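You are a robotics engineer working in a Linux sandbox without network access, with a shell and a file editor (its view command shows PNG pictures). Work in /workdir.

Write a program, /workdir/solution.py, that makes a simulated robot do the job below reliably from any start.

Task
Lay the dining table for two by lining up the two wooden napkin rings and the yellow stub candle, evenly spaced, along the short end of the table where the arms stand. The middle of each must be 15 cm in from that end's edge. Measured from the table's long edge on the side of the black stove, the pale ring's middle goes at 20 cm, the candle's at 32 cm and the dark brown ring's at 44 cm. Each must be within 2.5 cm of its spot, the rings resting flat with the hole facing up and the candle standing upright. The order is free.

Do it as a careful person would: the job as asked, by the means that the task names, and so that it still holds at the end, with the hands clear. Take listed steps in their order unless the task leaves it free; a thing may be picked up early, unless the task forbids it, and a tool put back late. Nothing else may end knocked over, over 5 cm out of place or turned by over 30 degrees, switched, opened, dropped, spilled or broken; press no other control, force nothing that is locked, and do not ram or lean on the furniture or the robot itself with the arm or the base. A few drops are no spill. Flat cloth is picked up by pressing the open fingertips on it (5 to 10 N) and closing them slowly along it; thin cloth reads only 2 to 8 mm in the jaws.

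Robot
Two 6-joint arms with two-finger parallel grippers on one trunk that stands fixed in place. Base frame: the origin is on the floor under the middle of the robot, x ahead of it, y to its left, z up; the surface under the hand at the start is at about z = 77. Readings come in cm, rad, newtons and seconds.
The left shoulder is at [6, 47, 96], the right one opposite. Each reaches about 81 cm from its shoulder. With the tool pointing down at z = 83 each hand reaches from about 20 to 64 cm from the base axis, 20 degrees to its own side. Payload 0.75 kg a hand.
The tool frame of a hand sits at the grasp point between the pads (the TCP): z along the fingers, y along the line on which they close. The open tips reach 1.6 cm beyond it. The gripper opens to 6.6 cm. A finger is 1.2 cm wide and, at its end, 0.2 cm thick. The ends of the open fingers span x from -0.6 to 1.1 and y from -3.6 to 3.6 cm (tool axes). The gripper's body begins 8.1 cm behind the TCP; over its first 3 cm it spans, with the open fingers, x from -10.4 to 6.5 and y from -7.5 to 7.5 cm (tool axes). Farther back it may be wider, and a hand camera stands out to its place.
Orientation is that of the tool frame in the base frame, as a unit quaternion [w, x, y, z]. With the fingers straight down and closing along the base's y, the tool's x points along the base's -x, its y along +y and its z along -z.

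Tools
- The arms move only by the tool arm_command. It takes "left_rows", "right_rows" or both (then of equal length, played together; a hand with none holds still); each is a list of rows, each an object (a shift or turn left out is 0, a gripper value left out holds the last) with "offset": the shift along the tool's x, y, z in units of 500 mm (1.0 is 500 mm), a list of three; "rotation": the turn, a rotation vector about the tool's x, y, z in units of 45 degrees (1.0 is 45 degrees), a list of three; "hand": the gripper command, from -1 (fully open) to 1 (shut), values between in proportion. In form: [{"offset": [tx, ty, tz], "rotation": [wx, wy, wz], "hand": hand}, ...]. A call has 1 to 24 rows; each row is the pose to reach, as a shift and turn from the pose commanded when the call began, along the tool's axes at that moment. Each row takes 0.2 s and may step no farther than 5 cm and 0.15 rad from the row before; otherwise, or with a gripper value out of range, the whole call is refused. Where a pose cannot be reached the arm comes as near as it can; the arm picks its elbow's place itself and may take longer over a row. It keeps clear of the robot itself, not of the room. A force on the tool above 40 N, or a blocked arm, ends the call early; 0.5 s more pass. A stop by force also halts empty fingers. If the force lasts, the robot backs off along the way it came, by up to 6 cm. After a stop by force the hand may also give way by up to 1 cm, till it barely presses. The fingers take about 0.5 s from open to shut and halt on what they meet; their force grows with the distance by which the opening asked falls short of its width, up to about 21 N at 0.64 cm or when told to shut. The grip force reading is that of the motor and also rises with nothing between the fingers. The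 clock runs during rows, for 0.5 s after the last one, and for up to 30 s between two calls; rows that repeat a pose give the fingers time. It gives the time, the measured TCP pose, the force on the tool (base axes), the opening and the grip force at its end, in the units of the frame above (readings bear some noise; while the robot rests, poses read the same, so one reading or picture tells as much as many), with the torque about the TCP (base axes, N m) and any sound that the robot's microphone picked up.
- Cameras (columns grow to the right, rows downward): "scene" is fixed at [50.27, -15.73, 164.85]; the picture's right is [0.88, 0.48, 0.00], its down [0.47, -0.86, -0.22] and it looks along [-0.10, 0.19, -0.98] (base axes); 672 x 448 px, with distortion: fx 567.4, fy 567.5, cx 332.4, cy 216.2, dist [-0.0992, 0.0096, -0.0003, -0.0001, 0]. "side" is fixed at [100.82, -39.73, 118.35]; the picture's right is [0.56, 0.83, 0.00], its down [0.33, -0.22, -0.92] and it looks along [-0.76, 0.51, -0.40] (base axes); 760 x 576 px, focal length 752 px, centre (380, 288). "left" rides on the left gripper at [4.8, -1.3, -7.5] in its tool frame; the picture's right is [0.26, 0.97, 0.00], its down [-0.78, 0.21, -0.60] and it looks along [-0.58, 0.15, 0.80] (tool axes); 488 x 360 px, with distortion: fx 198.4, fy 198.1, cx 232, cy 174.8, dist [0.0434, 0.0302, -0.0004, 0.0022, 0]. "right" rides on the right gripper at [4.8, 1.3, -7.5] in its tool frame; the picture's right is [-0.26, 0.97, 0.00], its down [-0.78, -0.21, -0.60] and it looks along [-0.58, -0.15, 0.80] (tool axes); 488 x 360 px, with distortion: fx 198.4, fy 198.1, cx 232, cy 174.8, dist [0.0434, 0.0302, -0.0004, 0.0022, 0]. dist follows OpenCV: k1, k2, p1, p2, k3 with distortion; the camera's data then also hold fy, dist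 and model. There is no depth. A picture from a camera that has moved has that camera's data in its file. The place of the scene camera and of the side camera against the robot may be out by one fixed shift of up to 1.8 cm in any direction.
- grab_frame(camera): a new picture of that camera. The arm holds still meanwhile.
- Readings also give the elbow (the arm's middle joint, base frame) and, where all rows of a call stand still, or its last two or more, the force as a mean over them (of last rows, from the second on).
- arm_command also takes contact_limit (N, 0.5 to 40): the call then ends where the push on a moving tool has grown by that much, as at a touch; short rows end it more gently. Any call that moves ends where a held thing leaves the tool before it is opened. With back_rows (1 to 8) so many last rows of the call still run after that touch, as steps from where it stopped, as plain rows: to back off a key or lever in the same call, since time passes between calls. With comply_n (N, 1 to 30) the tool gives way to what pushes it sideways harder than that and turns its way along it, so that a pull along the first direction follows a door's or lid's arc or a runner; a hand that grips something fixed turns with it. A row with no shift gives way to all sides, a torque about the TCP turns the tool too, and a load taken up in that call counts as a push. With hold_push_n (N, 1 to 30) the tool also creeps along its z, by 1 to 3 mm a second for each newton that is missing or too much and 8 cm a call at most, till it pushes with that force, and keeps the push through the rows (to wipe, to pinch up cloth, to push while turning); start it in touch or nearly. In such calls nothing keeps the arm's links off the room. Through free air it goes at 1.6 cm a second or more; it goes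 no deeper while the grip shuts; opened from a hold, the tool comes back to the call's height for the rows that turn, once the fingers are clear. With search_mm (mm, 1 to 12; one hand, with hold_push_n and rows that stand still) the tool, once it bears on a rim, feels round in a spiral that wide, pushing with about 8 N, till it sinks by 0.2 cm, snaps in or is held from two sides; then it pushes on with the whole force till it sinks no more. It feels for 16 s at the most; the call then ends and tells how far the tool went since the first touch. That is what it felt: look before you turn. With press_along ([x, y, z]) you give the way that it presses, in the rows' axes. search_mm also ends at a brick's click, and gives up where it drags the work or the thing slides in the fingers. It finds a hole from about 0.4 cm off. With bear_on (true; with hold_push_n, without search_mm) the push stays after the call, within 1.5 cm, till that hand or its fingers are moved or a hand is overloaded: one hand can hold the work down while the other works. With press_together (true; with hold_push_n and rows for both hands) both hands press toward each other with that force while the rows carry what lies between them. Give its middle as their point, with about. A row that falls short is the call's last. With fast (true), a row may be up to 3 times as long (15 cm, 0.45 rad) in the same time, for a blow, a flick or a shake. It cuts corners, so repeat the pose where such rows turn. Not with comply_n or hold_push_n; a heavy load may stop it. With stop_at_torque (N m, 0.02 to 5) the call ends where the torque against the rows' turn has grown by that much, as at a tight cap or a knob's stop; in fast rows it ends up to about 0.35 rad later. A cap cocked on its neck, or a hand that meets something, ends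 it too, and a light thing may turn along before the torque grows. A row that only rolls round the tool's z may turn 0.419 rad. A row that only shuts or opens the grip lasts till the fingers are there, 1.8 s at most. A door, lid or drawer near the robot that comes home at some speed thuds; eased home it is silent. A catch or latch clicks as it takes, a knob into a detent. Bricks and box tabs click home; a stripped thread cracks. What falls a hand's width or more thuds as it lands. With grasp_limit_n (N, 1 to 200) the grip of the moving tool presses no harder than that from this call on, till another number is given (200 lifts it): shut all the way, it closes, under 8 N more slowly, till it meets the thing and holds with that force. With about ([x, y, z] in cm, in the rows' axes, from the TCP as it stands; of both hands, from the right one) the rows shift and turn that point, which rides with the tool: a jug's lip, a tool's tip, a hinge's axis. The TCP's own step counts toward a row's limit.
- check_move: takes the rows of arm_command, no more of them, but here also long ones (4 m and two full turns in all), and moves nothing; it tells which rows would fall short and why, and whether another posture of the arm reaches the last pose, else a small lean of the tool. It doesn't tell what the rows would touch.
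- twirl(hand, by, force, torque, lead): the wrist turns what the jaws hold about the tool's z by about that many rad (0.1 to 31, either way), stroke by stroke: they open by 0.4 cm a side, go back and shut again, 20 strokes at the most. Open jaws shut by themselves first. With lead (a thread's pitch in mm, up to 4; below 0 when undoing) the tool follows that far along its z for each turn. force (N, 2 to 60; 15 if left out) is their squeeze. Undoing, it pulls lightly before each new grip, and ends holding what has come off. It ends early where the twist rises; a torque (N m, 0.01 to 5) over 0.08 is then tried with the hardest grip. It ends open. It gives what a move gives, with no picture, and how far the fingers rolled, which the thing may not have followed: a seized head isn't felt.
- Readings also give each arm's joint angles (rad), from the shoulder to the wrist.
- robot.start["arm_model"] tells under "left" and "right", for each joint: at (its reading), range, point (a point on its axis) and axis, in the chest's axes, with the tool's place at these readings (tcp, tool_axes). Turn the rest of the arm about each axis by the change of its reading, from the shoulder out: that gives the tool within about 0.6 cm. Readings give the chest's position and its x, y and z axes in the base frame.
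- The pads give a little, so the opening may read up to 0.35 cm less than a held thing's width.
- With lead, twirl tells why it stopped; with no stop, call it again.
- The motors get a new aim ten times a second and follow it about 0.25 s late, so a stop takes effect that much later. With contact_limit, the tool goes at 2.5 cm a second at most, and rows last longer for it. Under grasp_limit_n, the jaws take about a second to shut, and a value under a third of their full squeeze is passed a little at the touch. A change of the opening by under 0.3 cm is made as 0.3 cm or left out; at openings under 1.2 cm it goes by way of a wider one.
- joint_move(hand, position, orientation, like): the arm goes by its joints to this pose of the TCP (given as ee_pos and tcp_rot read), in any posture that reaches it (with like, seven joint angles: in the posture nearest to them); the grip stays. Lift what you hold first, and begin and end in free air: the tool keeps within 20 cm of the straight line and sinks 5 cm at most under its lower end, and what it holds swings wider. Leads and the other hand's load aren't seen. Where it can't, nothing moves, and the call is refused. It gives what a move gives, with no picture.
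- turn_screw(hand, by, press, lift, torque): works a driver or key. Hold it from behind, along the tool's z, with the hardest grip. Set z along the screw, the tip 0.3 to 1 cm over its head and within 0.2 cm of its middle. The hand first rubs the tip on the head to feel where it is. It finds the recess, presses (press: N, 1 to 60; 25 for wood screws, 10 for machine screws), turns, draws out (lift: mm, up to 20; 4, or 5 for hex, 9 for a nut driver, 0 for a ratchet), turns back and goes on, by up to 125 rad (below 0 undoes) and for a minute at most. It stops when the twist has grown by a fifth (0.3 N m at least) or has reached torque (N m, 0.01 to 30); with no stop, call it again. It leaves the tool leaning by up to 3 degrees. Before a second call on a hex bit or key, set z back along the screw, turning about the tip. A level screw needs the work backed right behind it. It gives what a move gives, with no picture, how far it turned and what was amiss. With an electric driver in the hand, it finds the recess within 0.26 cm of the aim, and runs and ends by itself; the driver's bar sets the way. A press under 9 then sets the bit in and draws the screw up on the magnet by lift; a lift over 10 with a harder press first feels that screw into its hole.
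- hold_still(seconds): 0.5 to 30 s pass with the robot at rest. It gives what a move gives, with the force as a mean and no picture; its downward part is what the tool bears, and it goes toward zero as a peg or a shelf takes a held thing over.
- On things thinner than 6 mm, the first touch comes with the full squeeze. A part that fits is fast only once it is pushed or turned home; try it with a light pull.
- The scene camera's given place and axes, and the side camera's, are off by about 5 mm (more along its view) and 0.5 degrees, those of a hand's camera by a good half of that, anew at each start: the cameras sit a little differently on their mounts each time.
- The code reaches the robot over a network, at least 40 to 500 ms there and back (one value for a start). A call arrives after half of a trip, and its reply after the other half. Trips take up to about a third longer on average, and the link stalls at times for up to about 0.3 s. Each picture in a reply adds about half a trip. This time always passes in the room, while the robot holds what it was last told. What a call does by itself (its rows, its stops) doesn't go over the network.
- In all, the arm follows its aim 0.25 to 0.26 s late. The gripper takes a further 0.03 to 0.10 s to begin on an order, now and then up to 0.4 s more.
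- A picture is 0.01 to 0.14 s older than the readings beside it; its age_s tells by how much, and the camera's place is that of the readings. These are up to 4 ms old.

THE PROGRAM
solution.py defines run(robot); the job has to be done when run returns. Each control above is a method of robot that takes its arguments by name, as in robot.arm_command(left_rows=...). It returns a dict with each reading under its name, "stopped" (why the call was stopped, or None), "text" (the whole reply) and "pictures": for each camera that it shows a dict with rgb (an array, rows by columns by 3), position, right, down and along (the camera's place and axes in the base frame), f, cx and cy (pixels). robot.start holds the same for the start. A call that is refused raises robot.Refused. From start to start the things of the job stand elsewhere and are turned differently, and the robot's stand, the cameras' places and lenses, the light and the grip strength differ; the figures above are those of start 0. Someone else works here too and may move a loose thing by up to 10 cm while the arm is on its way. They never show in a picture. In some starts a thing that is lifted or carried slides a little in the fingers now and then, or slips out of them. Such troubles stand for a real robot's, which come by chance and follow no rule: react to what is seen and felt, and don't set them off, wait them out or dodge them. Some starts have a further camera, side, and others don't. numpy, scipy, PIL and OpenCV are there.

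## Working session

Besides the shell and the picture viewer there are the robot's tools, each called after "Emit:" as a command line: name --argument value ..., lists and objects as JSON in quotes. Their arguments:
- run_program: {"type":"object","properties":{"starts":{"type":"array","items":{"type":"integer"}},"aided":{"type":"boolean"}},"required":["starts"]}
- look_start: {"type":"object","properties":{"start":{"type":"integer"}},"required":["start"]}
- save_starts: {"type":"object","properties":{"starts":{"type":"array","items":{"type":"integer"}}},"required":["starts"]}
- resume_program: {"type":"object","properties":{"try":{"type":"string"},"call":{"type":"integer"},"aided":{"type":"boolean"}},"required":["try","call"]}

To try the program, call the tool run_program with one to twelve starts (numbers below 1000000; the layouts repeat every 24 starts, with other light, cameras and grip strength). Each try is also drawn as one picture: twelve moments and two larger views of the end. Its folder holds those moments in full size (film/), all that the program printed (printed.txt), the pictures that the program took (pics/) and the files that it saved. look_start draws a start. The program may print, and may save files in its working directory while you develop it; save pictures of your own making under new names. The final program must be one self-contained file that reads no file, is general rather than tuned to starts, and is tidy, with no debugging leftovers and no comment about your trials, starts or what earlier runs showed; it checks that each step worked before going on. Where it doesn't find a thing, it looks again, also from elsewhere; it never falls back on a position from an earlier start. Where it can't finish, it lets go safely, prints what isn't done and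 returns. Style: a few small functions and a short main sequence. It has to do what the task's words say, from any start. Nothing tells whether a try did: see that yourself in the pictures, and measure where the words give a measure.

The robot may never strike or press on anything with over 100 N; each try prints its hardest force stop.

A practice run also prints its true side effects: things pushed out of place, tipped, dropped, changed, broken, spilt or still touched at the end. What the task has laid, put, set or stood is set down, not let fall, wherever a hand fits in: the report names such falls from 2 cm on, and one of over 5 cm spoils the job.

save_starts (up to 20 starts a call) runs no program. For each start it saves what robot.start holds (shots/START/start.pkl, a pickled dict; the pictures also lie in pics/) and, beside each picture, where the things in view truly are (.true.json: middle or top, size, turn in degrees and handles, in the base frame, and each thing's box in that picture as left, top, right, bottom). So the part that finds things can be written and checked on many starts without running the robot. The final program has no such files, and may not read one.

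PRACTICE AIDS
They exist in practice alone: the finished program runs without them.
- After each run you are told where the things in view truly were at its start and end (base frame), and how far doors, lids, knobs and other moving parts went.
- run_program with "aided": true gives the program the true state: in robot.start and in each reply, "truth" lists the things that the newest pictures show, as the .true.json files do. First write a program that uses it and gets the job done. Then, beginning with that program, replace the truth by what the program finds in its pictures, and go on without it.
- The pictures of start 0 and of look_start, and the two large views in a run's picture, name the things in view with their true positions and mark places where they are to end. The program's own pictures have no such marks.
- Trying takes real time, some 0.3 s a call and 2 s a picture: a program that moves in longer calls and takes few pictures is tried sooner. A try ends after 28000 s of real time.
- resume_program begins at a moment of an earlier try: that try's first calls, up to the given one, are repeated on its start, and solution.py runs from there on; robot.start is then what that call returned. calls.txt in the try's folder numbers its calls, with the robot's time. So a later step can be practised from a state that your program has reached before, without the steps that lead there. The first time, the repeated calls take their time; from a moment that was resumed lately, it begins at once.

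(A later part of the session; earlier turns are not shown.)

```bash
cd /workdir/dev; ls -lt | head -30; wc -l main.py; cat main.py
```

```text
total 57176
-rw-r--r-- 1 agent agent     1101 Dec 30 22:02 p2.py
-rw-r--r-- 1 agent agent    36444 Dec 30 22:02 main.py
-rw-r--r-- 1 agent agent     1043 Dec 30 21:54 exp_topple.py
-rw-r--r-- 1 agent agent     1572 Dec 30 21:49 score.py
-rw-r--r-- 1 agent agent    34200 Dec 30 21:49 main_v2.py
-rw-r--r-- 1 agent agent     1243 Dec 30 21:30 ev.py
-rwxr-xr-x 1 agent agent      751 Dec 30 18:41 mkexp.sh
-rw-r--r-- 1 agent agent      476 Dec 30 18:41 exp_carry.py
-rw-r--r-- 1 agent agent     1159 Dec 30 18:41 logwrap.py
-rw-r--r-- 1 agent agent   727953 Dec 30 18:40 m1.png
-rw-r--r-- 1 agent agent      552 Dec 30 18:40 t23.py
-rw-r--r-- 1 agent agent      896 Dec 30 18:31 t22.py
-rw-r--r-- 1 agent agent      703 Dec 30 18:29 t21.py
-rw-r--r-- 1 agent agent    28395 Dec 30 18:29 main_v1.py
-rw-r--r-- 1 agent agent     1700 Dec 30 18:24 t20.py
-rw-r--r-- 1 agent agent      669 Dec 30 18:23 t19.py
-rw-r--r-- 1 agent agent     1238 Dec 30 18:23 t18.py
-rw-r--r-- 1 agent agent     1943 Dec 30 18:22 t17.py
-rw-r--r-- 1 agent agent 51197975 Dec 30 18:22 close.pkl
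-rw-r--r-- 1 agent agent     1674 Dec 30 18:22 replay.py
-rw-r--r-- 1 agent agent   464993 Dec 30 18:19 m_c.png
-rw-r--r-- 1 agent agent   501179 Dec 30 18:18 m_p.png
-rw-r--r-- 1 agent agent   483734 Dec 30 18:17 m_d.png
-rw-r--r-- 1 agent agent     1562 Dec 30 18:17 t16.py
-rw-r--r-- 1 agent agent     1361 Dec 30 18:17 t15.py
-rw-r--r-- 1 agent agent      814 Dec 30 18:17 scenes.py
-rw-r--r-- 1 agent agent     1296 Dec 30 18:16 t14.py
-rw-r--r-- 1 agent agent  1397839 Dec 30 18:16 m2.png
-rw-r--r-- 1 agent agent      377 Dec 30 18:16 t13.py
791 main.py
"""Line up two napkin rings and a candle along the near end of the dining table.

All places are in cm, in the frame of the scene camera's picture of the table top. A hand
finds its true pose in that frame by matching the wood grain in its own picture to that
picture. A tool pose is (x, y, z, yaw, tilt): the jaws close along a level line, and the
fingers lean from straight down by tilt towards the compass direction yaw.
"""
import collections
import itertools

import cv2
import numpy as np
from scipy.optimize import least_squares
from scipy.spatial.transform import Rotation

TABLE_Z = 77.0
TOP_THICKNESS = 6.0
INSET = 15.0
FROM_SIDE = {"pale ring": 20.0, "candle": 32.0, "dark ring": 44.0}
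HEIGHT = {"pale ring": 2.8, "candle": 5.5, "dark ring": 2.8}
GRIP_HEIGHT = {  # with steep fingers, with the most tilted
    "pale ring": (1.6, 1.8), "candle": (2.2, 3.2), "dark ring": (1.6, 1.8), "fallen candle": (2.0, 2.0)}
RADIUS = 2.3
CANDLE_RADIUS = 2.0
FREE_END = 70.0  # the things are sought this far from the table's near right corner, along either edge
GOOD_ENOUGH = 1.1
TOLERANCE = 2.5

UP = np.array([0.0, 0.0, 1.0])
RES = 5.0  # pixels per cm in top views
CLUTTER_HEIGHT = 32.0
OPEN, SHUT = -1.0, 1.0
PAD_DEPTH = 0.5  # from the TCP along the fingers to where the pads take a thing
HOVER = 10.0
LIFT = 1.6
SAG = 2.3  # how far friction keeps a hand under its command while the shoulder rises
TILTS = np.radians(np.arange(10, 56, 5))
SWINGS = np.radians(np.arange(-70, 71, 10))  # yaw, counted from the line out of the shoulder
RIGHTING = np.radians(85)  # the fallen candle is turned up so far; it settles by itself
AWKWARD = 40.0  # cost of a plan from which on a detour is considered
UNSAFE = 150.0  # cost from which on a move is not made
# The open gripper as balls (x, y, z, radius) in the tool frame.
GRIPPER = np.array(
    [(0.2, side * y, z, r) for side in (-1, 1)
     for y, z, r in ((3.5, 1.0, 0.8), (4.0, -1.0, 1.3), (4.7, -3.5, 2.0), (5.0, -6.0, 2.2),
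                     (5.3, -9.5, 2.6), (1.8, -9.5, 2.6))]
    + [(5.0, 0, -8.2, 2.2), (-7.5, 0, -10.5, 3.3), (0, 0, -14.5, 3.3)])


Move = collections.namedtuple("Move", "cost arm name pick via drop")


class Setback(Exception):
    """A step did not work; the hand withdraws and the table is looked at afresh."""


# ---------------------------------------------------------------- pictures

def camera_axes(pic):
    return np.stack([pic["right"], pic["down"], pic["along"]], axis=1)


def moved(pic, shift, turn):
    """The same picture with its camera shifted and turned."""
    axes = {key: turn.apply(pic[key]) for key in ("right", "down", "along")}
    return dict(pic, position=pic["position"] + shift, **axes)


def project(pic, points):
    local = (points - pic["position"]) @ camera_axes(pic)
    depth = np.maximum(local[..., 2], 1e-3)
    x, y = (np.clip(local[..., k] / depth, -1.6, 1.6) for k in (0, 1))
    k1, k2, p1, p2, k3 = pic.get("dist", np.zeros(5))
    r2 = x * x + y * y
    radial = 1 + r2 * (k1 + r2 * (k2 + r2 * k3))
    u = x * radial + 2 * p1 * x * y + p2 * (r2 + 2 * x * x)
    v = y * radial + 2 * p2 * x * y + p1 * (r2 + 2 * y * y)
    return pic["f"] * u + pic["cx"], pic.get("fy", pic["f"]) * v + pic["cy"]


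def grid(centre, half_x, half_y):
    steps = [c + np.arange(-half, half, 1 / RES) for c, half in zip(centre, (half_x, half_y))]
    return np.stack(np.meshgrid(*steps, indexing="ij"), axis=-1)


WORK_AREA = grid((52, 0), 38, 62)


def colours(pic, points):
    """The picture's log colours at these points, and which of them are in view."""
    u, v = project(pic, points)
    rows, cols = pic["rgb"].shape[:2]
    seen = (u > 1) & (u < cols - 2) & (v > 1) & (v < rows - 2)
    maps = [w.reshape(len(w), -1).astype(np.float32) for w in (u, v)]
    rgb = cv2.remap(pic["rgb"].astype(np.float32), *maps, cv2.INTER_LINEAR, borderMode=cv2.BORDER_REPLICATE)
    return np.log(rgb + 8).reshape(points.shape), seen


def lifted(xy, height):
    return np.concatenate([xy, np.full_like(xy[..., :1], TABLE_Z + height)], axis=-1)


def top_view(pic, xy, height=0.0):
    """The level plane at this height over the table, as seen from above."""
    view, seen = colours(pic, lifted(xy, height))
    return cv2.GaussianBlur(view, (0, 0), 0.6), seen


def table_colour(view, seen):
    warm = seen & (view[..., 0] - view[..., 2] > 0.4)
    return np.median(view[warm], axis=0) if warm.any() else np.zeros(3)


# ---------------------------------------------------------------- a hand camera's true pose

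def grain(pic, xy):
    """The table's fine pattern from above, and where it can be trusted."""
    view, seen = top_view(pic, xy)
    steep = np.linalg.norm(xy - pic["position"][:2], axis=-1) < 2.4 * (pic["position"][2] - TABLE_Z)
    green = view[..., 1]
    pattern = cv2.GaussianBlur(green, (0, 0), 0.8) - cv2.GaussianBlur(green, (0, 0), 6.0)
    return pattern, seen & steep & (view[..., 0] - view[..., 2] > 0.15)


def match_grain(pic, scene, reach):
    """Pairs of places: where a patch of table lies by this picture and by the scene picture."""
    span = min(2.4 * (pic["position"][2] - TABLE_Z), 45) + reach
    xy = grid(pic["position"], span, span)
    (own, own_ok), (known, known_ok) = grain(pic, xy), grain(scene, xy)
    half, far = int(2.2 * RES), int(reach * RES)
    rim = half + far
    pairs = []
    for i, j in itertools.product(range(rim, min(own.shape) - rim, int(span / 4) + 1), repeat=2):
        patch = np.s_[i - half:i + half + 1, j - half:j + half + 1]
        if known_ok[i, j] and own_ok[patch].all():
            window = known[i - rim:i + rim + 1, j - rim:j + rim + 1]
            likeness = cv2.matchTemplate(window, own[patch], cv2.TM_CCOEFF_NORMED)
            _, best, _, (dj, di) = cv2.minMaxLoc(likeness)
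            if best > 0.6 and 0 < di < 2 * far and 0 < dj < 2 * far:
                pairs.append((xy[i, j], xy[i + di - far, j + dj - far]))
    return np.array(pairs)


def register(pic, scene):
    """The picture with its camera's pose fitted to the scene picture, or None."""
    def corrected(change):
        return moved(pic, change[:3], Rotation.from_rotvec(change[3:]))

    def misfit(change):
        trial = corrected(change)
        ways = rays @ camera_axes(trial).T
        hits = trial["position"] + ways * (TABLE_Z - trial["position"][2]) / ways[:, 2:]
        return np.r_[(hits[:, :2] - known).ravel(), 0.1 * change[:3], 2 * change[3:]]

    height = pic["position"][2] - TABLE_Z
    for reach in (height / 5, height / 10, 1.0, 0.8):
        pairs = match_grain(pic, scene, max(reach, 0.8))
        if len(pairs) < 20:
            return None
        _, agree = cv2.findHomography(pairs[:, 0], pairs[:, 1], cv2.RANSAC, 0.15 + reach / 15)
        if agree is None or agree.sum() < 12:
            return None
        own, known = pairs[agree.ravel() > 0].transpose(1, 0, 2)
        rays = (lifted(own, 0) - pic["position"]) @ camera_axes(pic)
        pic = corrected(least_squares(misfit, np.zeros(6), loss="soft_l1", f_scale=0.2).x)
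    return pic if len(known) >= max(20, 0.5 * len(pairs)) else None


# ---------------------------------------------------------------- the table and what is on it

def rim_points(pic, axis):
    """Points where the table's wood ends towards -x (axis 0) or towards -y (axis 1)."""
    view, seen = top_view(pic, WORK_AREA)
    redness, warmth = view[..., 0] - view[..., 1], view[..., 1] - view[..., 2]
    wood = seen & (redness > 0.15) & (redness < 0.9) & (warmth > 0.35)
    beyond = seen & ((warmth < 0.35) if axis == 0 else ~wood)
    rim = np.ones_like(wood)
    for k in range(1, 9):
        rim &= np.roll(wood, -k, axis) & np.roll(beyond, k + 1, axis)
    return WORK_AREA[rim & wood & ~np.roll(wood, 1, axis)] - 0.5 / RES


def on_line(points, normal):
    """The points on the best supported line with this normal."""
    points = points[np.argsort(points @ normal)]
    offsets = points @ normal
    counts = np.searchsorted(offsets, offsets + 0.8) - np.arange(len(offsets))
    return points[counts.argmax():][:counts.max()] if len(points) else points


def find_corner(pictures):
    """The table's near right corner and the direction of its long edges, or None."""
    points, camera = rim_points(pictures[0], 0), pictures[0]["position"]
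    normals = [np.array([1, slope]) / np.hypot(1, slope) for slope in np.arange(-0.2, 0.2, 0.005)]
    end = max((on_line(points, normal) for normal in normals), key=len)
    if len(end) < 20 * RES:
        return None
    slope = np.polyfit(end[:, 1], end[:, 0], 1)[0]
    inward, leftward = np.array([[1, -slope], [slope, 1]]) / np.hypot(1, slope)
    near = np.median(end @ inward)
    # A camera outside the table sees the wood end at the underside of the top.
    near += TOP_THICKNESS * max(near - camera[:2] @ inward, 0) / (camera[2] - TABLE_Z)
    points = np.concatenate([rim_points(pic, 1) for pic in pictures])
    side = on_line(points[points @ inward > near], leftward)
    if len(side) < 12 * RES:
        return None
    return near * inward + np.median(side @ leftward) * leftward, inward


def spokes(image, radius, count=16):
    """For every pixel, the image's values on a circle around it."""
    angles = np.arange(count) * 2 * np.pi / count
    shifts = [np.array([[1, 0, radius * RES * np.cos(a)], [0, 1, radius * RES * np.sin(a)]]) for a in angles]
    return np.stack([cv2.warpAffine(image, shift, image.shape[1::-1], borderMode=cv2.BORDER_REPLICATE)
                     for shift in shifts])


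def lowest(values, rank):
    return np.partition(values, rank, axis=0)[rank]


def candle_score(pic, xy):
    """Over 1 at the middle of an even, bright yellow disc with a clear outline."""
    view, seen = top_view(pic, xy, HEIGHT["candle"])
    view = view - table_colour(view, seen)
    weights = np.float32([1, 1, 0.5])
    disc = np.concatenate([spokes(view, 0.8, 8), spokes(view, 1.5)])
    colour = np.median(disc, axis=0)
    unevenness = lowest(np.linalg.norm((disc - colour) * weights, axis=-1), -4)  # the wick aside
    outline = lowest(np.linalg.norm((spokes(view, 2.4) - colour) * weights, axis=-1), 3)
    yellow = (colour[..., 0] > -0.1) & (colour[..., 1] - colour[..., 2] > -0.25)
    return outline / (unevenness + 0.02) / 2.5 * yellow * seen


def ring_score(pic, xy):
    """Over 1 at the middle of a shaded hole in a wooden rim; also the rim's shade against the table."""
    view, seen = top_view(pic, xy, HEIGHT["pale ring"])
    view = view - table_colour(view, seen)
    hole, rim, around = (spokes(view, radius) for radius in (1.25, 1.85, 2.6))
    red, green, blue = np.moveaxis(rim.mean(axis=0), -1, 0)
    step = lowest((rim - hole)[..., 0], 2)
    ridge = (2 * rim - hole - around)[..., 0].mean(axis=0)
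    wooden = (rim[..., 0].min(axis=0) > -0.9) & (abs(red - green) < 0.25) & (green - blue > -0.55)
    return np.minimum(step / 0.2, 0.7 + ridge / 0.15) * wooden * (hole[..., 0].mean(axis=0) > -1.5) * seen, red


def candle_outline(pic, middles, axis, grow):
    """Points round the outline that candles with these middles, grown by so much, show to the camera."""
    view = (middles - pic["position"])[..., None, :]
    along = view @ axis[:, None]
    distance = np.linalg.norm(view - along * axis, axis=-1, keepdims=True)
    away = (view - along * axis) / distance
    tangent = np.pi / 2 + np.arcsin(np.minimum(CANDLE_RADIUS / distance, 1))
    arc, ones = np.linspace(-0.75, 0.75, 6)[:, None], np.ones((6, 1))
    angles = np.concatenate([arc * tangent, ones * tangent, -ones * tangent, np.pi + arc * (np.pi - tangent)], axis=-2)
    outward = np.cos(angles) * away + np.sin(angles) * np.cross(axis, away)
    endward = np.r_[-ones, arc, arc, ones] * np.sign(along) * axis
    return middles[..., None, :] + (CANDLE_RADIUS + grow) * outward + (HEIGHT["candle"] / 2 + grow) * endward


def outline_score(pic, xy, heading=None):
    """Over 1 where the outline of a candle, standing or lying along a heading, encloses an even ochre."""
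    axis = UP if heading is None else np.r_[np.cos(heading), np.sin(heading), 0]
    middles = lifted(xy, HEIGHT["candle"] / 2 if heading is None else CANDLE_RADIUS)
    (core, _), (inner, seen), (outer, _) = (colours(pic, candle_outline(pic, middles, axis, grow))
                                            for grow in (-0.7, -0.2, 0.2))
    to_hues = np.array([[1, -1, 0], [0, 0.4, -0.4], [0, 0.25, 0]]).T
    edge, blotch = (np.linalg.norm((inner - other) @ to_hues, axis=-1) for other in (outer, core))
    hues = inner @ to_hues
    redness, warmth, _ = np.moveaxis(np.median(hues, axis=-2), -1, 0)
    uneven = np.minimum(blotch, 0.1) + np.minimum(abs(hues[..., 0] - redness[..., None]), 0.1)
    ochre = (redness > 0.12) & (redness < 0.55) & (warmth > 0.3) & (seen.mean(axis=-1) > 0.8)
    return 1.2 * np.minimum(edge, 0.15).mean(axis=-1) / (uneven.mean(axis=-1) + 0.04) * ochre


def peaks(score, xy):
    """Cell and middle of each peak of a score over 1, the highest first."""
    while score.max() > 1:
        best = np.unravel_index(score.argmax(), score.shape)
        distance = np.linalg.norm(xy - xy[best], axis=-1)
        weights = np.maximum(score - 0.7 * score[best], 0) * (distance < 0.7)
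        yield best, np.tensordot(weights, xy, 2) / weights.sum()
        score = score * (distance > 3.5)


def things_in(pic, table):
    """The places of those of the three things that the picture shows."""
< truncated lines 320-501 >
...hat.

    The heading points from the wick to the foot. Best is the wick towards the right shoulder.
    """
    name, place, spot = "fallen candle", things["candle"], table.spot("candle")
    tilts, others, moves = np.radians(np.arange(-50, 51, 5))[:, None], without(things, "candle"), []
    for arm, reverse in itertools.product(arms, (0, np.pi)):
        yaw = arm.bearing(place) + wrapped(heading + reverse - arm.bearing(place))
        yaws = arm.bearing(spot) + np.radians(np.arange(-150, 151, 15))
        picks = grip_pose(name, place, yaw, tilts)
        standing = raised(grip_pose(name, spot, yaws, tilts + (RIGHTING if reverse else -RIGHTING)), 0.8)
        lying = grip_pose(name, spot, yaws, tilts)
        penalty = AWKWARD + 8 * wrapped(yaws + reverse - arms[1].bearing(spot)) ** 2
        moves += [best_move(arm, name, picks, standing, others, table),
                  best_move(arm, name, picks, lying, others, table, penalty)]
    return cheapest(moves)


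def plan_order(arms, todo, things, table):
    """Total cost and first move of the cheapest order that takes each thing straight to its spot."""
    options = []
    for name in todo:
        move = plan_move(arms, name, table.spot(name), things, table)
        rest = [other for other in todo if other != name]
        after = plan_order(arms, rest, {**things, name: table.spot(name)}, table)[0] if rest else 0
        options.append((move.cost + after, move))
    return min(options, key=lambda option: option[0])


def next_move(arms, todo, things, table):
    """The first move of the best order; where that is awkward, one that sets a thing aside first."""
    total, first = plan_order(arms, todo, things, table)
    for name, inset, from_side in itertools.product(todo, (8, 15, 23), (26, 38, 50)):
        if total < AWKWARD:
            break
        aside = table.place(inset, from_side)
        move = plan_move(arms, name, aside, things, table)
        cost = move.cost + AWKWARD / 2
        if cost < total:
            cost += plan_order(arms, todo, {**things, name: aside}, table)[0]
        if cost < total:
            total, first = cost, move
    return first


# ---------------------------------------------------------------- the arms

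class Arm:
    def __init__(self, robot, side):
        self.robot, self.side = robot, side
        model = robot.start["arm_model"][side]
        joints = np.array([model["point"][k] for k in (1, 3, 5)] + [model["tcp"]])
        self.shoulder = joints[0] + robot.start["chest position"]
        self.links = np.linalg.norm(np.diff(joints, axis=0), axis=1)
        self.shift, self.turn = np.zeros(3), Rotation.identity()  # from pose as read to true pose
        self.grip = OPEN
        self.read(robot.start)
        self.aim = self.position, self.rotation
        facing = self.rotation.apply([0, 1, 0])
        self.pose = np.r_[self.position, np.arctan2(-facing[0], facing[1]), 0]
        home = np.array([9.0, 0.42 * self.shoulder[1]])
        self.rest = np.r_[home, TABLE_Z + 28, self.bearing(home), 0]

    def read(self, reply):
        self.position = np.array(reply[self.side + "_ee_pos"], float)
        self.rotation = Rotation.from_quat(np.roll(reply[self.side + "_tcp_rot"], -1))
        self.opening = reply[self.side + "_opening"]
        self.joints = reply[self.side + "_joint angles"]

    def bearing(self, place):
        return np.arctan2(place[1] - self.shoulder[1], place[0] - self.shoulder[0])

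    def body(self, poses):
        """Balls that cover gripper and forearm, their radii, the reach to spare, the wrist's bend."""
        upper, fore, hand = self.links
        axes = tool_axes(poses)
        wrist = poses[..., :3] - hand * axes[..., 2]
        line = wrist - self.shoulder - self.shift
        length = np.linalg.norm(line, axis=-1, keepdims=True)
        line = line / length
        up = ([0, 0, 1] - line[..., 2:] * line) / np.sqrt(1 - line[..., 2:] ** 2)
        along = np.clip((length ** 2 + fore ** 2 - upper ** 2) / (2 * length), -fore, fore)
        across = np.sqrt(fore ** 2 - along ** 2)
        forearm, under = along * line - across * up, -(across * line + along * up) / fore
        bend = np.degrees(np.arcsin(np.clip((under * axes[..., 2]).sum(axis=-1), -1, 1)))
        shares = np.linspace(0, 1, 9)[:, None]
        balls = np.concatenate([poses[..., None, :3] + GRIPPER[:, :3] @ np.swapaxes(axes, -1, -2),
                                wrist[..., None, :] - shares * forearm[..., None, :]], axis=-2)
        radii = np.r_[GRIPPER[:, 3], np.full(len(shares), 3.3)]
        return balls, radii, upper + fore - length[..., 0], bend

    def send(self, aims):
        """Run through poses given in the frame of the readings."""
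        for first in range(0, len(aims), 24):
            part, back = aims[first:first + 24], self.aim[1].inv()
            rows = [{"offset": (back.apply(position - self.aim[0]) / 50).tolist(),
                     "rotation": ((back * rotation).as_rotvec() / (np.pi / 4)).tolist(),
                     "hand": self.grip} for position, rotation in part]
            try:
                reply = self.robot.arm_command(**{self.side + "_rows": rows})
            except self.robot.Refused as refusal:
                raise Setback(f"a move was refused: {refusal}") from refusal
            self.read(reply)
            self.aim = part[-1]
            print(f"   [{reply['time_s']}] {self.side} aim {self.aim[0].round(1)} err {(self.position - self.aim[0]).round(2)} rot {np.degrees((self.rotation * self.aim[1].inv()).as_rotvec()).round(1)} F {reply[self.side + '_ft_force']} op {self.opening} j {np.round(self.joints, 2)[4:]} {reply['stopped']}")  # DEBUG
            if reply["stopped"]:
                self.aim = self.position, self.rotation
                self.pose = self.true_pose()
                raise Setback(f"the {self.side} arm was stopped: {reply['stopped']}")

    def go(self, *waypoints, step=3.5, lead=(0, 0, 0)):
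        """Move the true tool pose along straight lines; lead is added to make up for friction."""
        aims, last = [], self.aim
        for pose in in_steps((self.pose, *waypoints), lambda way: abs(way[3]) / 0.5):
            position = pose[:3] - self.shift + lead
            rotation = self.turn.inv() * Rotation.from_matrix(tool_axes(pose))
            swing = (rotation * last[1].inv()).as_rotvec()
            count = int(max(np.linalg.norm(position - last[0]) / step, np.linalg.norm(swing) / 0.11)) + 1
            aims += [(last[0] + k / count * (position - last[0]),
                      Rotation.from_rotvec(k / count * swing) * last[1]) for k in range(1, count + 1)]
            last = aims[-1]
        self.pose = waypoints[-1]
        self.send(aims)

    def true_pose(self):
        return np.r_[self.position + self.shift, self.pose[3:]]

    def settle(self, pose, within):
        """Go to a pose and push the command on until the readings agree with it."""
        lead = np.zeros(3)
        for _ in range(3):
            self.go(pose, step=1.0, lead=lead)
            miss = (pose - self.true_pose())[:3]
            if np.linalg.norm(miss) < within:
                break
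            if np.linalg.norm(miss) > 2:
                raise Setback(f"something is in the {self.side} hand's way")
            lead = np.clip(lead + 0.9 * miss, -1.3, 1.3)

    def glide(self, *waypoints):
        """Rise to the first pose and move slowly through the others, truly keeping their height."""
        self.go(raised(waypoints[0], SAG), step=1.0)
        sag = np.clip(self.pose[2] - self.true_pose()[2], 1.0, 3.0)
        poses = in_steps(waypoints, lambda way: np.linalg.norm(way * [1, 1, 1, 6, 6]) / 0.7)
        elbow_heights = self.body(np.r_[[waypoints[0]], poses])[0][:, -1, 2]
        reach = np.linalg.norm(poses[:, :2] - self.shoulder[:2], axis=-1)
        poses[:, 2] += 0.85 * sag * (reach / reach[0]) ** 2 * (np.diff(elbow_heights) > 0)
        self.go(*poses)
        print("   lift", round(self.true_pose()[2] - waypoints[-1][2] + LIFT, 2), round(sag, 2))  # DEBUG

    def lower(self, pose):
        """Go down to a pose in short steps; stop sooner where the table takes the held thing."""
        lead = np.clip((pose - self.true_pose())[:3], -0.8, 0.8) * [0.7, 0.7, 0]
        for height in (0.4, -0.5, -1.2):
            self.go(raised(pose, height), step=0.8, lead=lead)
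            above = self.true_pose()[2] - pose[2]
            if above < 0.1 or above - height > 1.5:
                break
        print("   down", round(above, 1))  # DEBUG

    def holds(self):
        return self.grip == SHUT and 3.2 < self.opening < 5.3

    def set_grip(self, grip):
        self.grip = grip
        self.send([self.aim] * 2)

    def park(self):
        """Go back over the stand, out of the scene camera's way."""
        self.go(self.rest)

    def calibrate(self, pic, scene):
        """Learn the true pose from a picture just taken. Gives the picture placed by it, or None."""
        lever = pic["position"] - self.position
        guess = moved(pic, self.shift + self.turn.apply(lever) - lever, self.turn)
        true = register(guess, scene)
        if true is not None:
            self.turn = Rotation.from_matrix(camera_axes(true) @ camera_axes(pic).T)
            self.shift = true["position"] - self.turn.apply(lever) - self.position
        print(f"   {self.side} calibrated {true is not None} {self.shift.round(2)} {np.degrees(self.turn.as_rotvec()).round(1)}")  # DEBUG
        return true or guess, true is not None

    def look(self, scene):
        return self.calibrate(picture(self.robot, self.side), scene)


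def picture(robot, camera):
    return robot.grab_frame(camera=camera)["pictures"][camera]


# ---------------------------------------------------------------- the job

def look_from(arm, place, scene):
    """A picture from high over a place by the table's near end, or None if it can't be placed."""
    arm.go(np.r_[place, TABLE_Z + 28, arm.bearing(place) / 3, 0.3])
    pic, placed = arm.look(scene)
    arm.park()
    return pic if placed else None


def find_table(right, scene):
    pictures = [scene]
    for place in ((33, -22), (38, -30), (30, -12)):
        pictures += filter(None, [look_from(right, place, scene)])
        corner = find_corner(pictures)
        if corner:
            return Table(*corner)
    raise Setback("the table's edges were not found")


def find_things(arms, scene, table):
    """The things' places by the scene picture; the hands look for those that it does not show."""
    things = things_in(scene, table)
    for arm, place in ((arms[0], (33, 5)), (arms[1], (35, -15)), (arms[1], (42, -3))):
        pic = look_from(arm, place, scene) if len(things) < len(FROM_SIDE) else None
        if pic is not None:
            things = {**things_in(pic, table), **things}
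    return things


def pick_up(move, place, scene, insist):
    """Take the thing, aiming anew by each look on the way down. Gives the grip pose."""
    arm, name, pose = move.arm, move.name, move.pick
    arm.go(approach(pose)[0])
    arm.look(scene)
    for distance in (HOVER, HOVER / 2):
        arm.go(backed(pose, distance), step=2.0)
        found = refind(arm.look(scene)[0], name, place)
        print("   refound", place.round(2), None if found is None else (found - place).round(2))  # DEBUG
        if found is not None:
            pose = grip_pose(name, found, *pose[3:])
        elif not insist:
            raise Setback(f"the {name} is no longer where it was seen")
    arm.settle(pose, 0.35)
    picture(arm.robot, arm.side)  # DEBUG
    arm.set_grip(SHUT)
    check_hold(move)
    return pose


def check_hold(move):
    if not move.arm.holds():
        raise Setback(f"the {move.name} is not in the fingers")


def put_down(move, pick, scene):
    """Carry the thing low over the table, so that it can't fall far, and stand it on its place."""
    move.arm.glide(*(raised(pose, LIFT) for pose in (pick, move.via, move.drop)))
    check_hold(move)
    move.arm.look(scene)
    move.arm.lower(move.drop)
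    move.arm.set_grip(OPEN)


def withdraw(arm, name):
    """Set down what the hand may still hold, and take it up and away."""
    if arm.holds():
        arm.lower(np.r_[arm.pose[:2], grip_pose(name, arm.pose[:2], *arm.pose[3:])[2:]])
        arm.set_grip(OPEN)
    if arm.pose[2] < TABLE_Z + 12:
        arm.go(*retreat(arm.pose), step=2.0)
    arm.grip = OPEN
    arm.park()


def attempt(step, *arguments):
    """Whether a step ran to its end."""
    try:
        step(*arguments)
    except Setback as trouble:
        print(trouble)
        return False
    return True


def shift_thing(move, place, scene, insist):
    put_down(move, pick_up(move, place, scene, insist), scene)


def misplaced(things, table, allowed):
    return [name for name in FROM_SIDE
            if name not in things or np.linalg.norm(things[name] - table.spot(name)) > allowed]


def lay_table(robot, arms, table):
    """Look, move one thing, and look again, until all are in place. Gives their last places."""
    tried = {}
    for moves_left in range(12, -1, -1):
        scene = picture(robot, "scene")
        things = find_things(arms, scene, table)
        print("things", {k: v.round(1).tolist() for k, v in things.items()}, {k: round(float(np.linalg.norm(v - table.spot(k))), 2) for k, v in things.items()})  # DEBUG
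        todo = [name for name in misplaced(things, table, GOOD_ENOUGH) if name in things]
        if not todo or not moves_left:
            break
        table.map_clutter(scene, things)
        move = next_move(arms, todo, things, table)
        print("plan", round(move.cost, 1), move.arm.side, move.name, np.degrees(move.pick[3:]).round(), np.degrees(move.drop[3:]).round(), move.via[:2].round())  # DEBUG
        if move.cost > UNSAFE:
            print(f"The {move.name} can't be moved without hitting something.")
            break
        place = things[move.name]
        unmoved = np.linalg.norm(place - tried.get(move.name, np.inf)) < 0.3
        tried[move.name] = place
        attempt(shift_thing, move, place, scene, unmoved)
        if not any(attempt(withdraw, move.arm, move.name) for _ in range(3)):
            raise Setback(f"the {move.arm.side} arm can't withdraw")
    return things


def run(robot):
    arms = [Arm(robot, "left"), Arm(robot, "right")]
    try:
        for arm in arms:
            arm.calibrate(robot.start["pictures"][arm.side], robot.start["pictures"]["scene"])
            arm.park()
        table = find_table(arms[1], picture(robot, "scene"))
        print("corner", table.corner.round(2), table.inward.round(4))  # DEBUG
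        things = lay_table(robot, arms, table)
    except Setback as trouble:
        print(f"Not done: the things are not all lined up, as {trouble}.")
        return
    for name in misplaced(things, table, TOLERANCE):
        print(f"Not done: the {name} is", "off its spot." if name in things else "not found upright.")
```

```bash
cd /workdir/dev; cat logwrap.py; echo ------; cat exp_topple.py; echo ------; cat ev.py; echo -----; cat score.py; echo ----; cat common.py; echo; cat mkexp.sh; ls ../runs | tail -30
```

```text
class _Log:
    """Development only: keeps every call and reply; can feed the first replies from an earlier log."""
    def __init__(s, robot, old=None):
        s.r = robot; s.Refused = robot.Refused
        s.old = old or [('start', {}, robot.start)]
        s.start = s.old[0][2]; s.log = s.old[:1]
    def __getattr__(s, name):
        f = getattr(s.r, name)
        def g(**k):
            i = len(s.log)
            if i < len(s.old):
                assert s.old[i][0] == name, (i, name, s.old[i][0])
                out = s.old[i][2]
                if i == len(s.old) - 1:
                    print('---- live from here'); exec(_LIVE, globals())
            else:
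                out = f(**k)
            s.log.append((name, k, out)); return out
        return g

_RESUME = None
_LIVE = ''
_run = run
def run(robot):
    import pickle, contextlib
    old = pickle.load(open('/workdir/runs/%s/log.pkl' % _RESUME[0], 'rb'))[:_RESUME[1] + 1] if _RESUME else None
    w = _Log(robot, old)
    try:
        with open('dbg.txt', 'w') as f, contextlib.redirect_stdout(f):
            _run(w)
    finally:
        pickle.dump(w.log, open('log.pkl', 'wb'))
------


def topple(robot, arms, table, direction):
    """Practice only: push the candle over."""
    scene = picture(robot, "scene")
    things = find_things(arms, scene, table)
    table.map_clutter(scene, things)
    move = plan_move(arms, "candle", things["candle"] + 0.1, things, table)
    arm, way = move.arm, np.r_[np.cos(direction), np.sin(direction), 0, 0, 0]
    tip = backed(move.pick, 0.8); tip[2] = TABLE_Z + 4.7 + 1.3 * np.cos(tip[4])
    arm.grip = SHUT
    arm.go(raised(tip - 5 * way, 12)); arm.look(scene)
    arm.go(raised(tip - 5 * way, -0.4), step=2)
    arm.go(tip + 1.5 * way, step=1.5)
    arm.go(raised(arm.pose, 12)); arm.grip = OPEN; arm.park()
    print("toppled towards", np.degrees(direction).round())


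_lay = lay_table
def lay_table(robot, arms, table):
    rng = np.random.default_rng(int(abs(robot.start["left_ee_pos"][0]) * 1000))
    topple(robot, arms, table, rng.uniform(-np.pi, np.pi))
    if _ONLY:
        picture(robot, "scene")
        raise Setback("experiment over")
    return _lay(robot, arms, table)
------
"""short summary of runs: python3 ev.py first_run_number [last]"""
import pickle,sys,glob,os,numpy as np
n0=int(sys.argv[1]); n1=int(sys.argv[2]) if len(sys.argv)>2 else 9999
for r in sorted(glob.glob('/workdir/runs/*')):
    n=int(os.path.basename(r).split('_')[0])
    if not n0<=n<=n1 or not os.path.exists(r+'/dbg.txt'): continue
    L=open(r+'/dbg.txt').read().splitlines()
    out=[];last='} {'
    for l in L:
        if l.startswith('things'): last=l
        elif l.startswith('plan'):
            w=l.replace('[',' ').replace(']',' ').split(); k=5 if w[4]=='ring' else 4
            out.append(f"| {w[2][0].upper()}{w[3][0]} c{float(w[1]):.0f} t{float(w[k+1]):.0f}")
        elif 'calibrated False' in l: out.append('nc')
        elif 'refound' in l and 'None' in l: out.append('NOREF')
        elif l.startswith('   lift'): out.append('h'+l.split()[1][:3])
        elif l.startswith('   down'): out.append('d'+l.split()[1])
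        elif not l.startswith('   ') and not l.startswith('corner'): out.append('!!'+l.replace('the ','').replace('; commanded pose is now measured one','')[:70])
    print(os.path.basename(r),' '.join(out),'=>',[float(x.split(':')[1].strip(' }')) for x in last[last.index('} {')+2:].split(',') if ':' in x])
-----
from common import *
import sys,re
n0=int(sys.argv[1]); n1=int(sys.argv[2]) if len(sys.argv)>2 else 9999
A=[];B=[]
for r in sorted(glob.glob('/workdir/runs/*')):
    n=int(os.path.basename(r).split('_')[0])
    if not n0<=n<=n1 or not os.path.exists(r+'/log.pkl'): continue
    log=pickle.load(open(r+'/log.pkl','rb'))
    if 'truth' not in log[0][2]: continue
    tb=[t for t in truth_of(log[0][2]) if t['name']=='dining table'][0]['top']; c=np.array([tb[0]-72,tb[1]-58])
    o=[o for n,k,o in log if n=='grab_frame' and k['camera']=='scene'][-1]; th=truth_of(o)
    rings=[t['centre'][:2] for t in th if t['name']=='napkin ring']; cd=[t['centre'][:2] for t in th if t['name']=='stub candle']
    T=np.array([rings[0],cd[0],rings[1]])-c-[[15,20],[15,32],[15,44]]
    L=open(r+'/dbg.txt').read().splitlines()
    w=[float(x) for x in [l for l in L if l.startswith('corner')][0][6:].replace('[',' ').replace(']',' ').split()]; cm=np.array(w[:2]); inw=np.array(w[2:]); lf=np.array([-inw[1],inw[0]])
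    l=[l for l in L if l.startswith('things')][-1]; m=eval(l[7:l.index('} {')+1])
    if len(m)<3: continue
    M=np.array([m['pale ring'],m['candle'],m['dark ring']])-cm-15*inw-np.outer([20,32,44],lf)
    A.append(M);B.append(T-M)
    print(os.path.basename(r),'true',np.linalg.norm(T,axis=1).round(1),'bias',(T-M).mean(0).round(2),'cam',o['pictures']['scene']['position'].round())
A=np.array(A);B=np.array(B)
print('placement mean',A.mean(0).round(2).tolist(),'sd',A.std(0).round(2).tolist()); print('bias mean',B.mean(0).round(2).tolist(),'sd',B.std(0).round(2).tolist())
----
import pickle, json, glob, os, numpy as np, cv2
def load(s):
    d=pickle.load(open(f'/workdir/shots/{s}/start.pkl','rb'))
    th=json.load(open(f'/workdir/shots/{s}/pics/000_scene.true.json'))['things']
    rings=[t for t in th if t['name']=='napkin ring']
    T={'pale':rings[0]['centre'],'dark':rings[1]['centre'],'candle':[t for t in th if t['name']=='stub candle'][0]['centre']}
    tb=[t for t in th if t['name']=='dining table'][0]['top']
    T['corner']=[tb[0]-72,tb[1]-58]
    return d,T
def starts(): return sorted(int(os.path.basename(p)) for p in glob.glob('/workdir/shots/*'))
def project(p,P):
    P=np.asarray(P,float)-p['position']
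    x=P@p['right'];y=P@p['down'];z=P@p['along']
    x=x/z;y=y/z
    k1,k2,p1,p2,k3=p.get('dist',np.zeros(5))
    r=x*x+y*y;g=1+k1*r+k2*r*r+k3*r**3
    xd=x*g+2*p1*x*y+p2*(r+2*x*x);yd=y*g+p1*(r+2*y*y)+2*p2*x*y
    return np.stack([p['f']*xd+p['cx'],p.get('fy',p['f'])*yd+p['cy']],-1)
def top(p,z,x0=20,x1=85,y0=-55,y1=45,res=6):
    xs=x1-np.arange(int((x1-x0)*res))/res; ys=y1-np.arange(int((y1-y0)*res))/res
    X,Y=np.meshgrid(xs,ys,indexing='ij')
    uv=project(p,np.stack([X,Y,np.full_like(X,z)],-1)).astype(np.float32)
    return cv2.remap(p['rgb'],uv[...,0],uv[...,1],cv2.INTER_CUBIC), (lambda x,y:(int(round((y1-y)*res)),int(round((x1-x)*res))))
def sheet(ims,n,fn):
    ims=list(ims)
    while len(ims)%n: ims.append(np.zeros_like(ims[0]))
    cv2.imwrite(fn,np.vstack([np.hstack(ims[i:i+n]) for i in range(0,len(ims),n)])[:,:,::-1])
def truth_of(o):
    th=o['truth']; th=th['things'] if isinstance(th,dict) else th
    return th
def run_scenes(n0=0,n1=9999):
    """(tag, picture, truth list, corner) of the scene pictures taken in aided runs"""
    for r in sorted(glob.glob('/workdir/runs/*')):
        n=int(os.path.basename(r).split('_')[0])
        if not n0<=n<=n1 or not os.path.exists(r+'/log.pkl'): continue
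        log=pickle.load(open(r+'/log.pkl','rb'))
        if 'truth' not in log[0][2]: continue
        tb=[t for t in truth_of(log[0][2]) if t['name']=='dining table'][0]['top']
        for i,(n,k,o) in enumerate(log):
            if n=='grab_frame' and k['camera']=='scene':
                yield f'{os.path.basename(r)}:{i}',o['pictures']['scene'],truth_of(o),np.array([tb[0]-72,tb[1]-58])

#!/bin/bash
# mkexp.sh run call step lift force
cd /workdir/dev
python3 - "$@" <<'PY'
import sys
run,call,step,lift,force=sys.argv[1:]
live=open('exp_carry.py').read().replace('raise Setback("experiment over")','raise _Over')
s=open('main.py').read()+open('logwrap.py').read()
s=s.replace('_RESUME = None',f'_RESUME = ({run!r}, {call})\n_STEP, _LIFT, _FORCE = {step}, {lift}, {force}\nclass _Over(Exception): pass').replace("_LIVE = ''",f'_LIVE = {live!r}')
s=s.replace("            _run(w)\n","            _run(w)\n    except _Over:\n        pass\n")
s=s.replace("    put_down(move, pick_up(move, place, scene, insist), scene)","    pick = pick_up(move, place, scene, insist)\n    put_down(move, pick, scene)")
open('../solution.py','w').write(s)
PY
009_start15
009_start26
009_start28
009_start3
009_start46
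009_start5
009_start8
010_start8
011_start8
011_start9
012_start1
012_start10
012_start12
012_start13
012_start14
012_start16
012_start18
012_start19
012_start20
012_start21
012_start4
012_start6
013_start23
013_start33
013_start39
013_start47
013_start52
013_start54
013_start70
013_start86
```

```bash
cd /workdir/dev; sed -n 250,445p main.py
```

```text
    along = view @ axis[:, None]
    distance = np.linalg.norm(view - along * axis, axis=-1, keepdims=True)
    away = (view - along * axis) / distance
    tangent = np.pi / 2 + np.arcsin(np.minimum(CANDLE_RADIUS / distance, 1))
    arc, ones = np.linspace(-0.75, 0.75, 6)[:, None], np.ones((6, 1))
    angles = np.concatenate([arc * tangent, ones * tangent, -ones * tangent, np.pi + arc * (np.pi - tangent)], axis=-2)
    outward = np.cos(angles) * away + np.sin(angles) * np.cross(axis, away)
    endward = np.r_[-ones, arc, arc, ones] * np.sign(along) * axis
    return middles[..., None, :] + (CANDLE_RADIUS + grow) * outward + (HEIGHT["candle"] / 2 + grow) * endward


def outline_score(pic, xy, heading=None):
    """Over 1 where the outline of a candle, standing or lying along a heading, encloses an even ochre."""
    axis = UP if heading is None else np.r_[np.cos(heading), np.sin(heading), 0]
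    middles = lifted(xy, HEIGHT["candle"] / 2 if heading is None else CANDLE_RADIUS)
    (core, _), (inner, seen), (outer, _) = (colours(pic, candle_outline(pic, middles, axis, grow))
                                            for grow in (-0.7, -0.2, 0.2))
    to_hues = np.array([[1, -1, 0], [0, 0.4, -0.4], [0, 0.25, 0]]).T
    edge, blotch = (np.linalg.norm((inner - other) @ to_hues, axis=-1) for other in (outer, core))
    hues = inner @ to_hues
    redness, warmth, _ = np.moveaxis(np.median(hues, axis=-2), -1, 0)
    uneven = np.minimum(blotch, 0.1) + np.minimum(abs(hues[..., 0] - redness[..., None]), 0.1)
    ochre = (redness > 0.12) & (redness < 0.55) & (warmth > 0.3) & (seen.mean(axis=-1) > 0.8)
    return 1.2 * np.minimum(edge, 0.15).mean(axis=-1) / (uneven.mean(axis=-1) + 0.04) * ochre


def peaks(score, xy):
    """Cell and middle of each peak of a score over 1, the highest first."""
    while score.max() > 1:
        best = np.unravel_index(score.argmax(), score.shape)
        distance = np.linalg.norm(xy - xy[best], axis=-1)
        weights = np.maximum(score - 0.7 * score[best], 0) * (distance < 0.7)
        yield best, np.tensordot(weights, xy, 2) / weights.sum()
        score = score * (distance > 3.5)


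def things_in(pic, table):
    """The places of those of the three things that the picture shows."""
    things, free = {}, table.covers(WORK_AREA, depth=FREE_END)
    score, shade = ring_score(pic, WORK_AREA)
    for cell, place in peaks(score * free, WORK_AREA):
        things.setdefault("pale ring" if shade[cell] > -0.14 else "dark ring", place)
    for cell, place in peaks(candle_score(pic, WORK_AREA) * free, WORK_AREA):
        things.setdefault("candle", place)
    return things


def refind(pic, name, expected):
    """The thing's place by a close hand picture, or None if it is not about where expected."""
    xy = grid(expected, 5, 5)
    if name == "candle":
        score = outline_score(pic, xy)
    else:
        red = top_view(pic, xy, HEIGHT[name])[0][..., 0].copy()
        score = lowest(spokes(red, 1.85) - spokes(red, 1.3), 2) / 0.15
    for _, place in peaks(score * (np.linalg.norm(xy - expected, axis=-1) < 2.5), xy):
        return place if np.linalg.norm(place - expected) < 1.3 else None
    return None


class Table:
    """The table's near right corner, its directions, and how far each place is from clutter."""

    def __init__(self, corner, inward):
        self.corner, self.inward = corner, inward
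        self.leftward = np.array([-inward[1], inward[0]])
        self.to_clutter = self.to_unseen = None

    def place(self, inset, from_side):
        return self.corner + inset * self.inward + from_side * self.leftward

    def spot(self, name):
        return self.place(INSET, FROM_SIDE[name])

    def covers(self, xy, margin=1.0, depth=np.inf):
        """Which places are on the table, clear of its edges and no farther from its corner than depth."""
        local = (xy - self.corner) @ np.c_[self.inward, self.leftward]
        return (local.min(axis=-1) > margin) & (local.max(axis=-1) < depth)

    def map_clutter(self, scene, things):
        """Take the foot of every large dark or grey patch for something tall."""
        view, seen = top_view(scene, WORK_AREA)
        view = cv2.GaussianBlur(view, (0, 0), 3) - table_colour(view, seen)
        odd = (view[..., 0] < -0.5) | ((view[..., 0] < -0.3) & (view[..., 0] - view[..., 2] < -0.45))
        odd &= seen & self.covers(WORK_AREA, margin=3)
        for place in things.values():
            odd &= np.linalg.norm(WORK_AREA - place, axis=-1) > 5
        count, labels, stats, _ = cv2.connectedComponentsWithStats(odd.astype(np.uint8))
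        away = np.linalg.norm(WORK_AREA - scene["position"][:2], axis=-1)
        feet = np.zeros_like(odd)
        for label in range(1, count):
            if stats[label, cv2.CC_STAT_AREA] > 20 * RES ** 2:
                feet |= (labels == label) & (away < away[labels == label].min() + 11)
        unseen = ~seen & self.covers(WORK_AREA - 5 * self.inward)
        self.to_clutter, self.to_unseen = (
            cv2.distanceTransform((~mask).astype(np.uint8), cv2.DIST_L2, 5).clip(0, 1e3) / RES
            for mask in (feet, unseen))


# ---------------------------------------------------------------- poses and routes

def tool_axes(pose):
    yaw, tilt = pose[..., 3], pose[..., 4]
    z = np.stack([np.sin(tilt) * np.cos(yaw), np.sin(tilt) * np.sin(yaw), -np.cos(tilt)], axis=-1)
    y = np.stack([-np.sin(yaw), np.cos(yaw), np.zeros_like(yaw)], axis=-1)
    return np.stack([np.cross(y, z), y, z], axis=-1)


def wrapped(angle):
    return (angle + np.pi) % (2 * np.pi) - np.pi


def backed(pose, distance):
    pose = pose.copy()
    pose[..., :3] -= distance * tool_axes(pose)[..., 2]
    return pose


def raised(pose, height):
    return pose + [0, 0, height, 0, 0]


def grip_pose(name, place, yaw, tilt):
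    height = np.interp(abs(tilt), TILTS[[-4, -1]], GRIP_HEIGHT[name])
    pose = np.stack(np.broadcast_arrays(*place, TABLE_Z + height, yaw, tilt), axis=-1)
    return backed(pose, PAD_DEPTH)


def approach(pose):
    """Waypoints that lead down to a grip pose."""
    return [raised(backed(pose, HOVER), 7), backed(pose, HOVER), pose]


def retreat(pose):
    """Waypoints that lead away from it, straight up at first."""
    return [raised(pose, 7), approach(pose)[0]]


def in_steps(waypoints, steps):
    """Poses along the lines between waypoints; steps tells how many a given way needs."""
    return np.concatenate([np.linspace(a, b, int(steps(b - a)) + 2)[1:] for a, b in zip(waypoints, waypoints[1:])])


def shortfall(values, wanted):
    """The square of how far the least of a route's values stays under the wanted one."""
    return np.maximum(wanted - values.min(axis=0), 0) ** 2


def route_cost(arm, waypoints, others, table, samples=4, carrying=False):
    """For many routes at once: grows near the arm's limits, the other things and the clutter."""
    poses = in_steps(np.broadcast_arrays(*waypoints), lambda way: samples - 1)
    balls, radii, slack, bend = arm.body(poses)

    def gap(across, top):
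        above = np.maximum(balls[..., 2] - TABLE_Z - top, 0)
        return (np.hypot(np.maximum(across, 0), above) - radii).min(axis=-1)

    cost = 0.4 * shortfall(slack, 4.5) + 50 * shortfall(slack, 1.2)
    cost += 0.02 * shortfall(bend, 20) + 0.3 * shortfall(bend, 8)
    cost += 5 * shortfall((balls[..., 2] - radii - TABLE_Z)[..., radii > 2].min(axis=-1), 1.5)
    for name, (x, y) in others.items():
        clear = gap(np.hypot(balls[..., 0] - x, balls[..., 1] - y) - RADIUS, HEIGHT[name] + 0.5)
        if carrying:
            clear = np.minimum(clear, np.hypot(poses[..., 0] - x, poses[..., 1] - y) - 2 * RADIUS)
        cost += shortfall(clear, 2.5) + 50 * shortfall(clear, 0.7)
    cells = tuple(np.clip(np.rint((balls[..., k] - WORK_AREA[0, 0, k]) * RES).astype(int),
                          0, WORK_AREA.shape[k] - 1) for k in (0, 1))
    clear = gap(table.to_clutter[cells], CLUTTER_HEIGHT)
    cost += shortfall(clear, 4) + 10 * shortfall(clear, 0.5)
    cost += 0.2 * shortfall(gap(table.to_unseen[cells], CLUTTER_HEIGHT), 2)
    return cost


def grip_cost(arm, poses, others, table):
    swing = abs(poses[..., 3] - arm.bearing(poses[0, 0]))
    cost = route_cost(arm, [arm.rest] + approach(poses) + retreat(poses)[:1], others, table)
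    return cost + swing ** 2 + poses[..., 4] ** 2 + UNSAFE * (swing > np.radians(160))


def best_carry(arm, pick, drop, others, table):
    """Cost and middle waypoint of the best low way between two grip poses, around the other things."""
    way = drop - pick
    aside = np.r_[-way[1], way[0], 0, 0, 0] / max(np.hypot(*way[:2]), 1e-6)
    shares, detours = np.array(list(itertools.product((0.5, 0.25, 0.75), range(-14, 15, 2)))).T
    vias = pick + shares[:, None] * way + detours[:, None] * aside
    route = [raised(pose, LIFT) for pose in (pick, vias, drop)]
    costs = route_cost(arm, route, others, table, samples=10, carrying=True) + 0.05 * abs(detours)
    return costs.min(), vias[costs.argmin()]


def best_move(arm, name, picks, drops, others, table, drop_penalty=0):
    """The cheapest Move from a pose in a row of picks to a pose in the same row of drops."""
    pick_costs = grip_cost(arm, picks, others, table)
    drop_costs = grip_cost(arm, drops, others, table) + drop_penalty
    costs = pick_costs.min(axis=1) + drop_costs.min(axis=1)
    row = costs.argmin()
```

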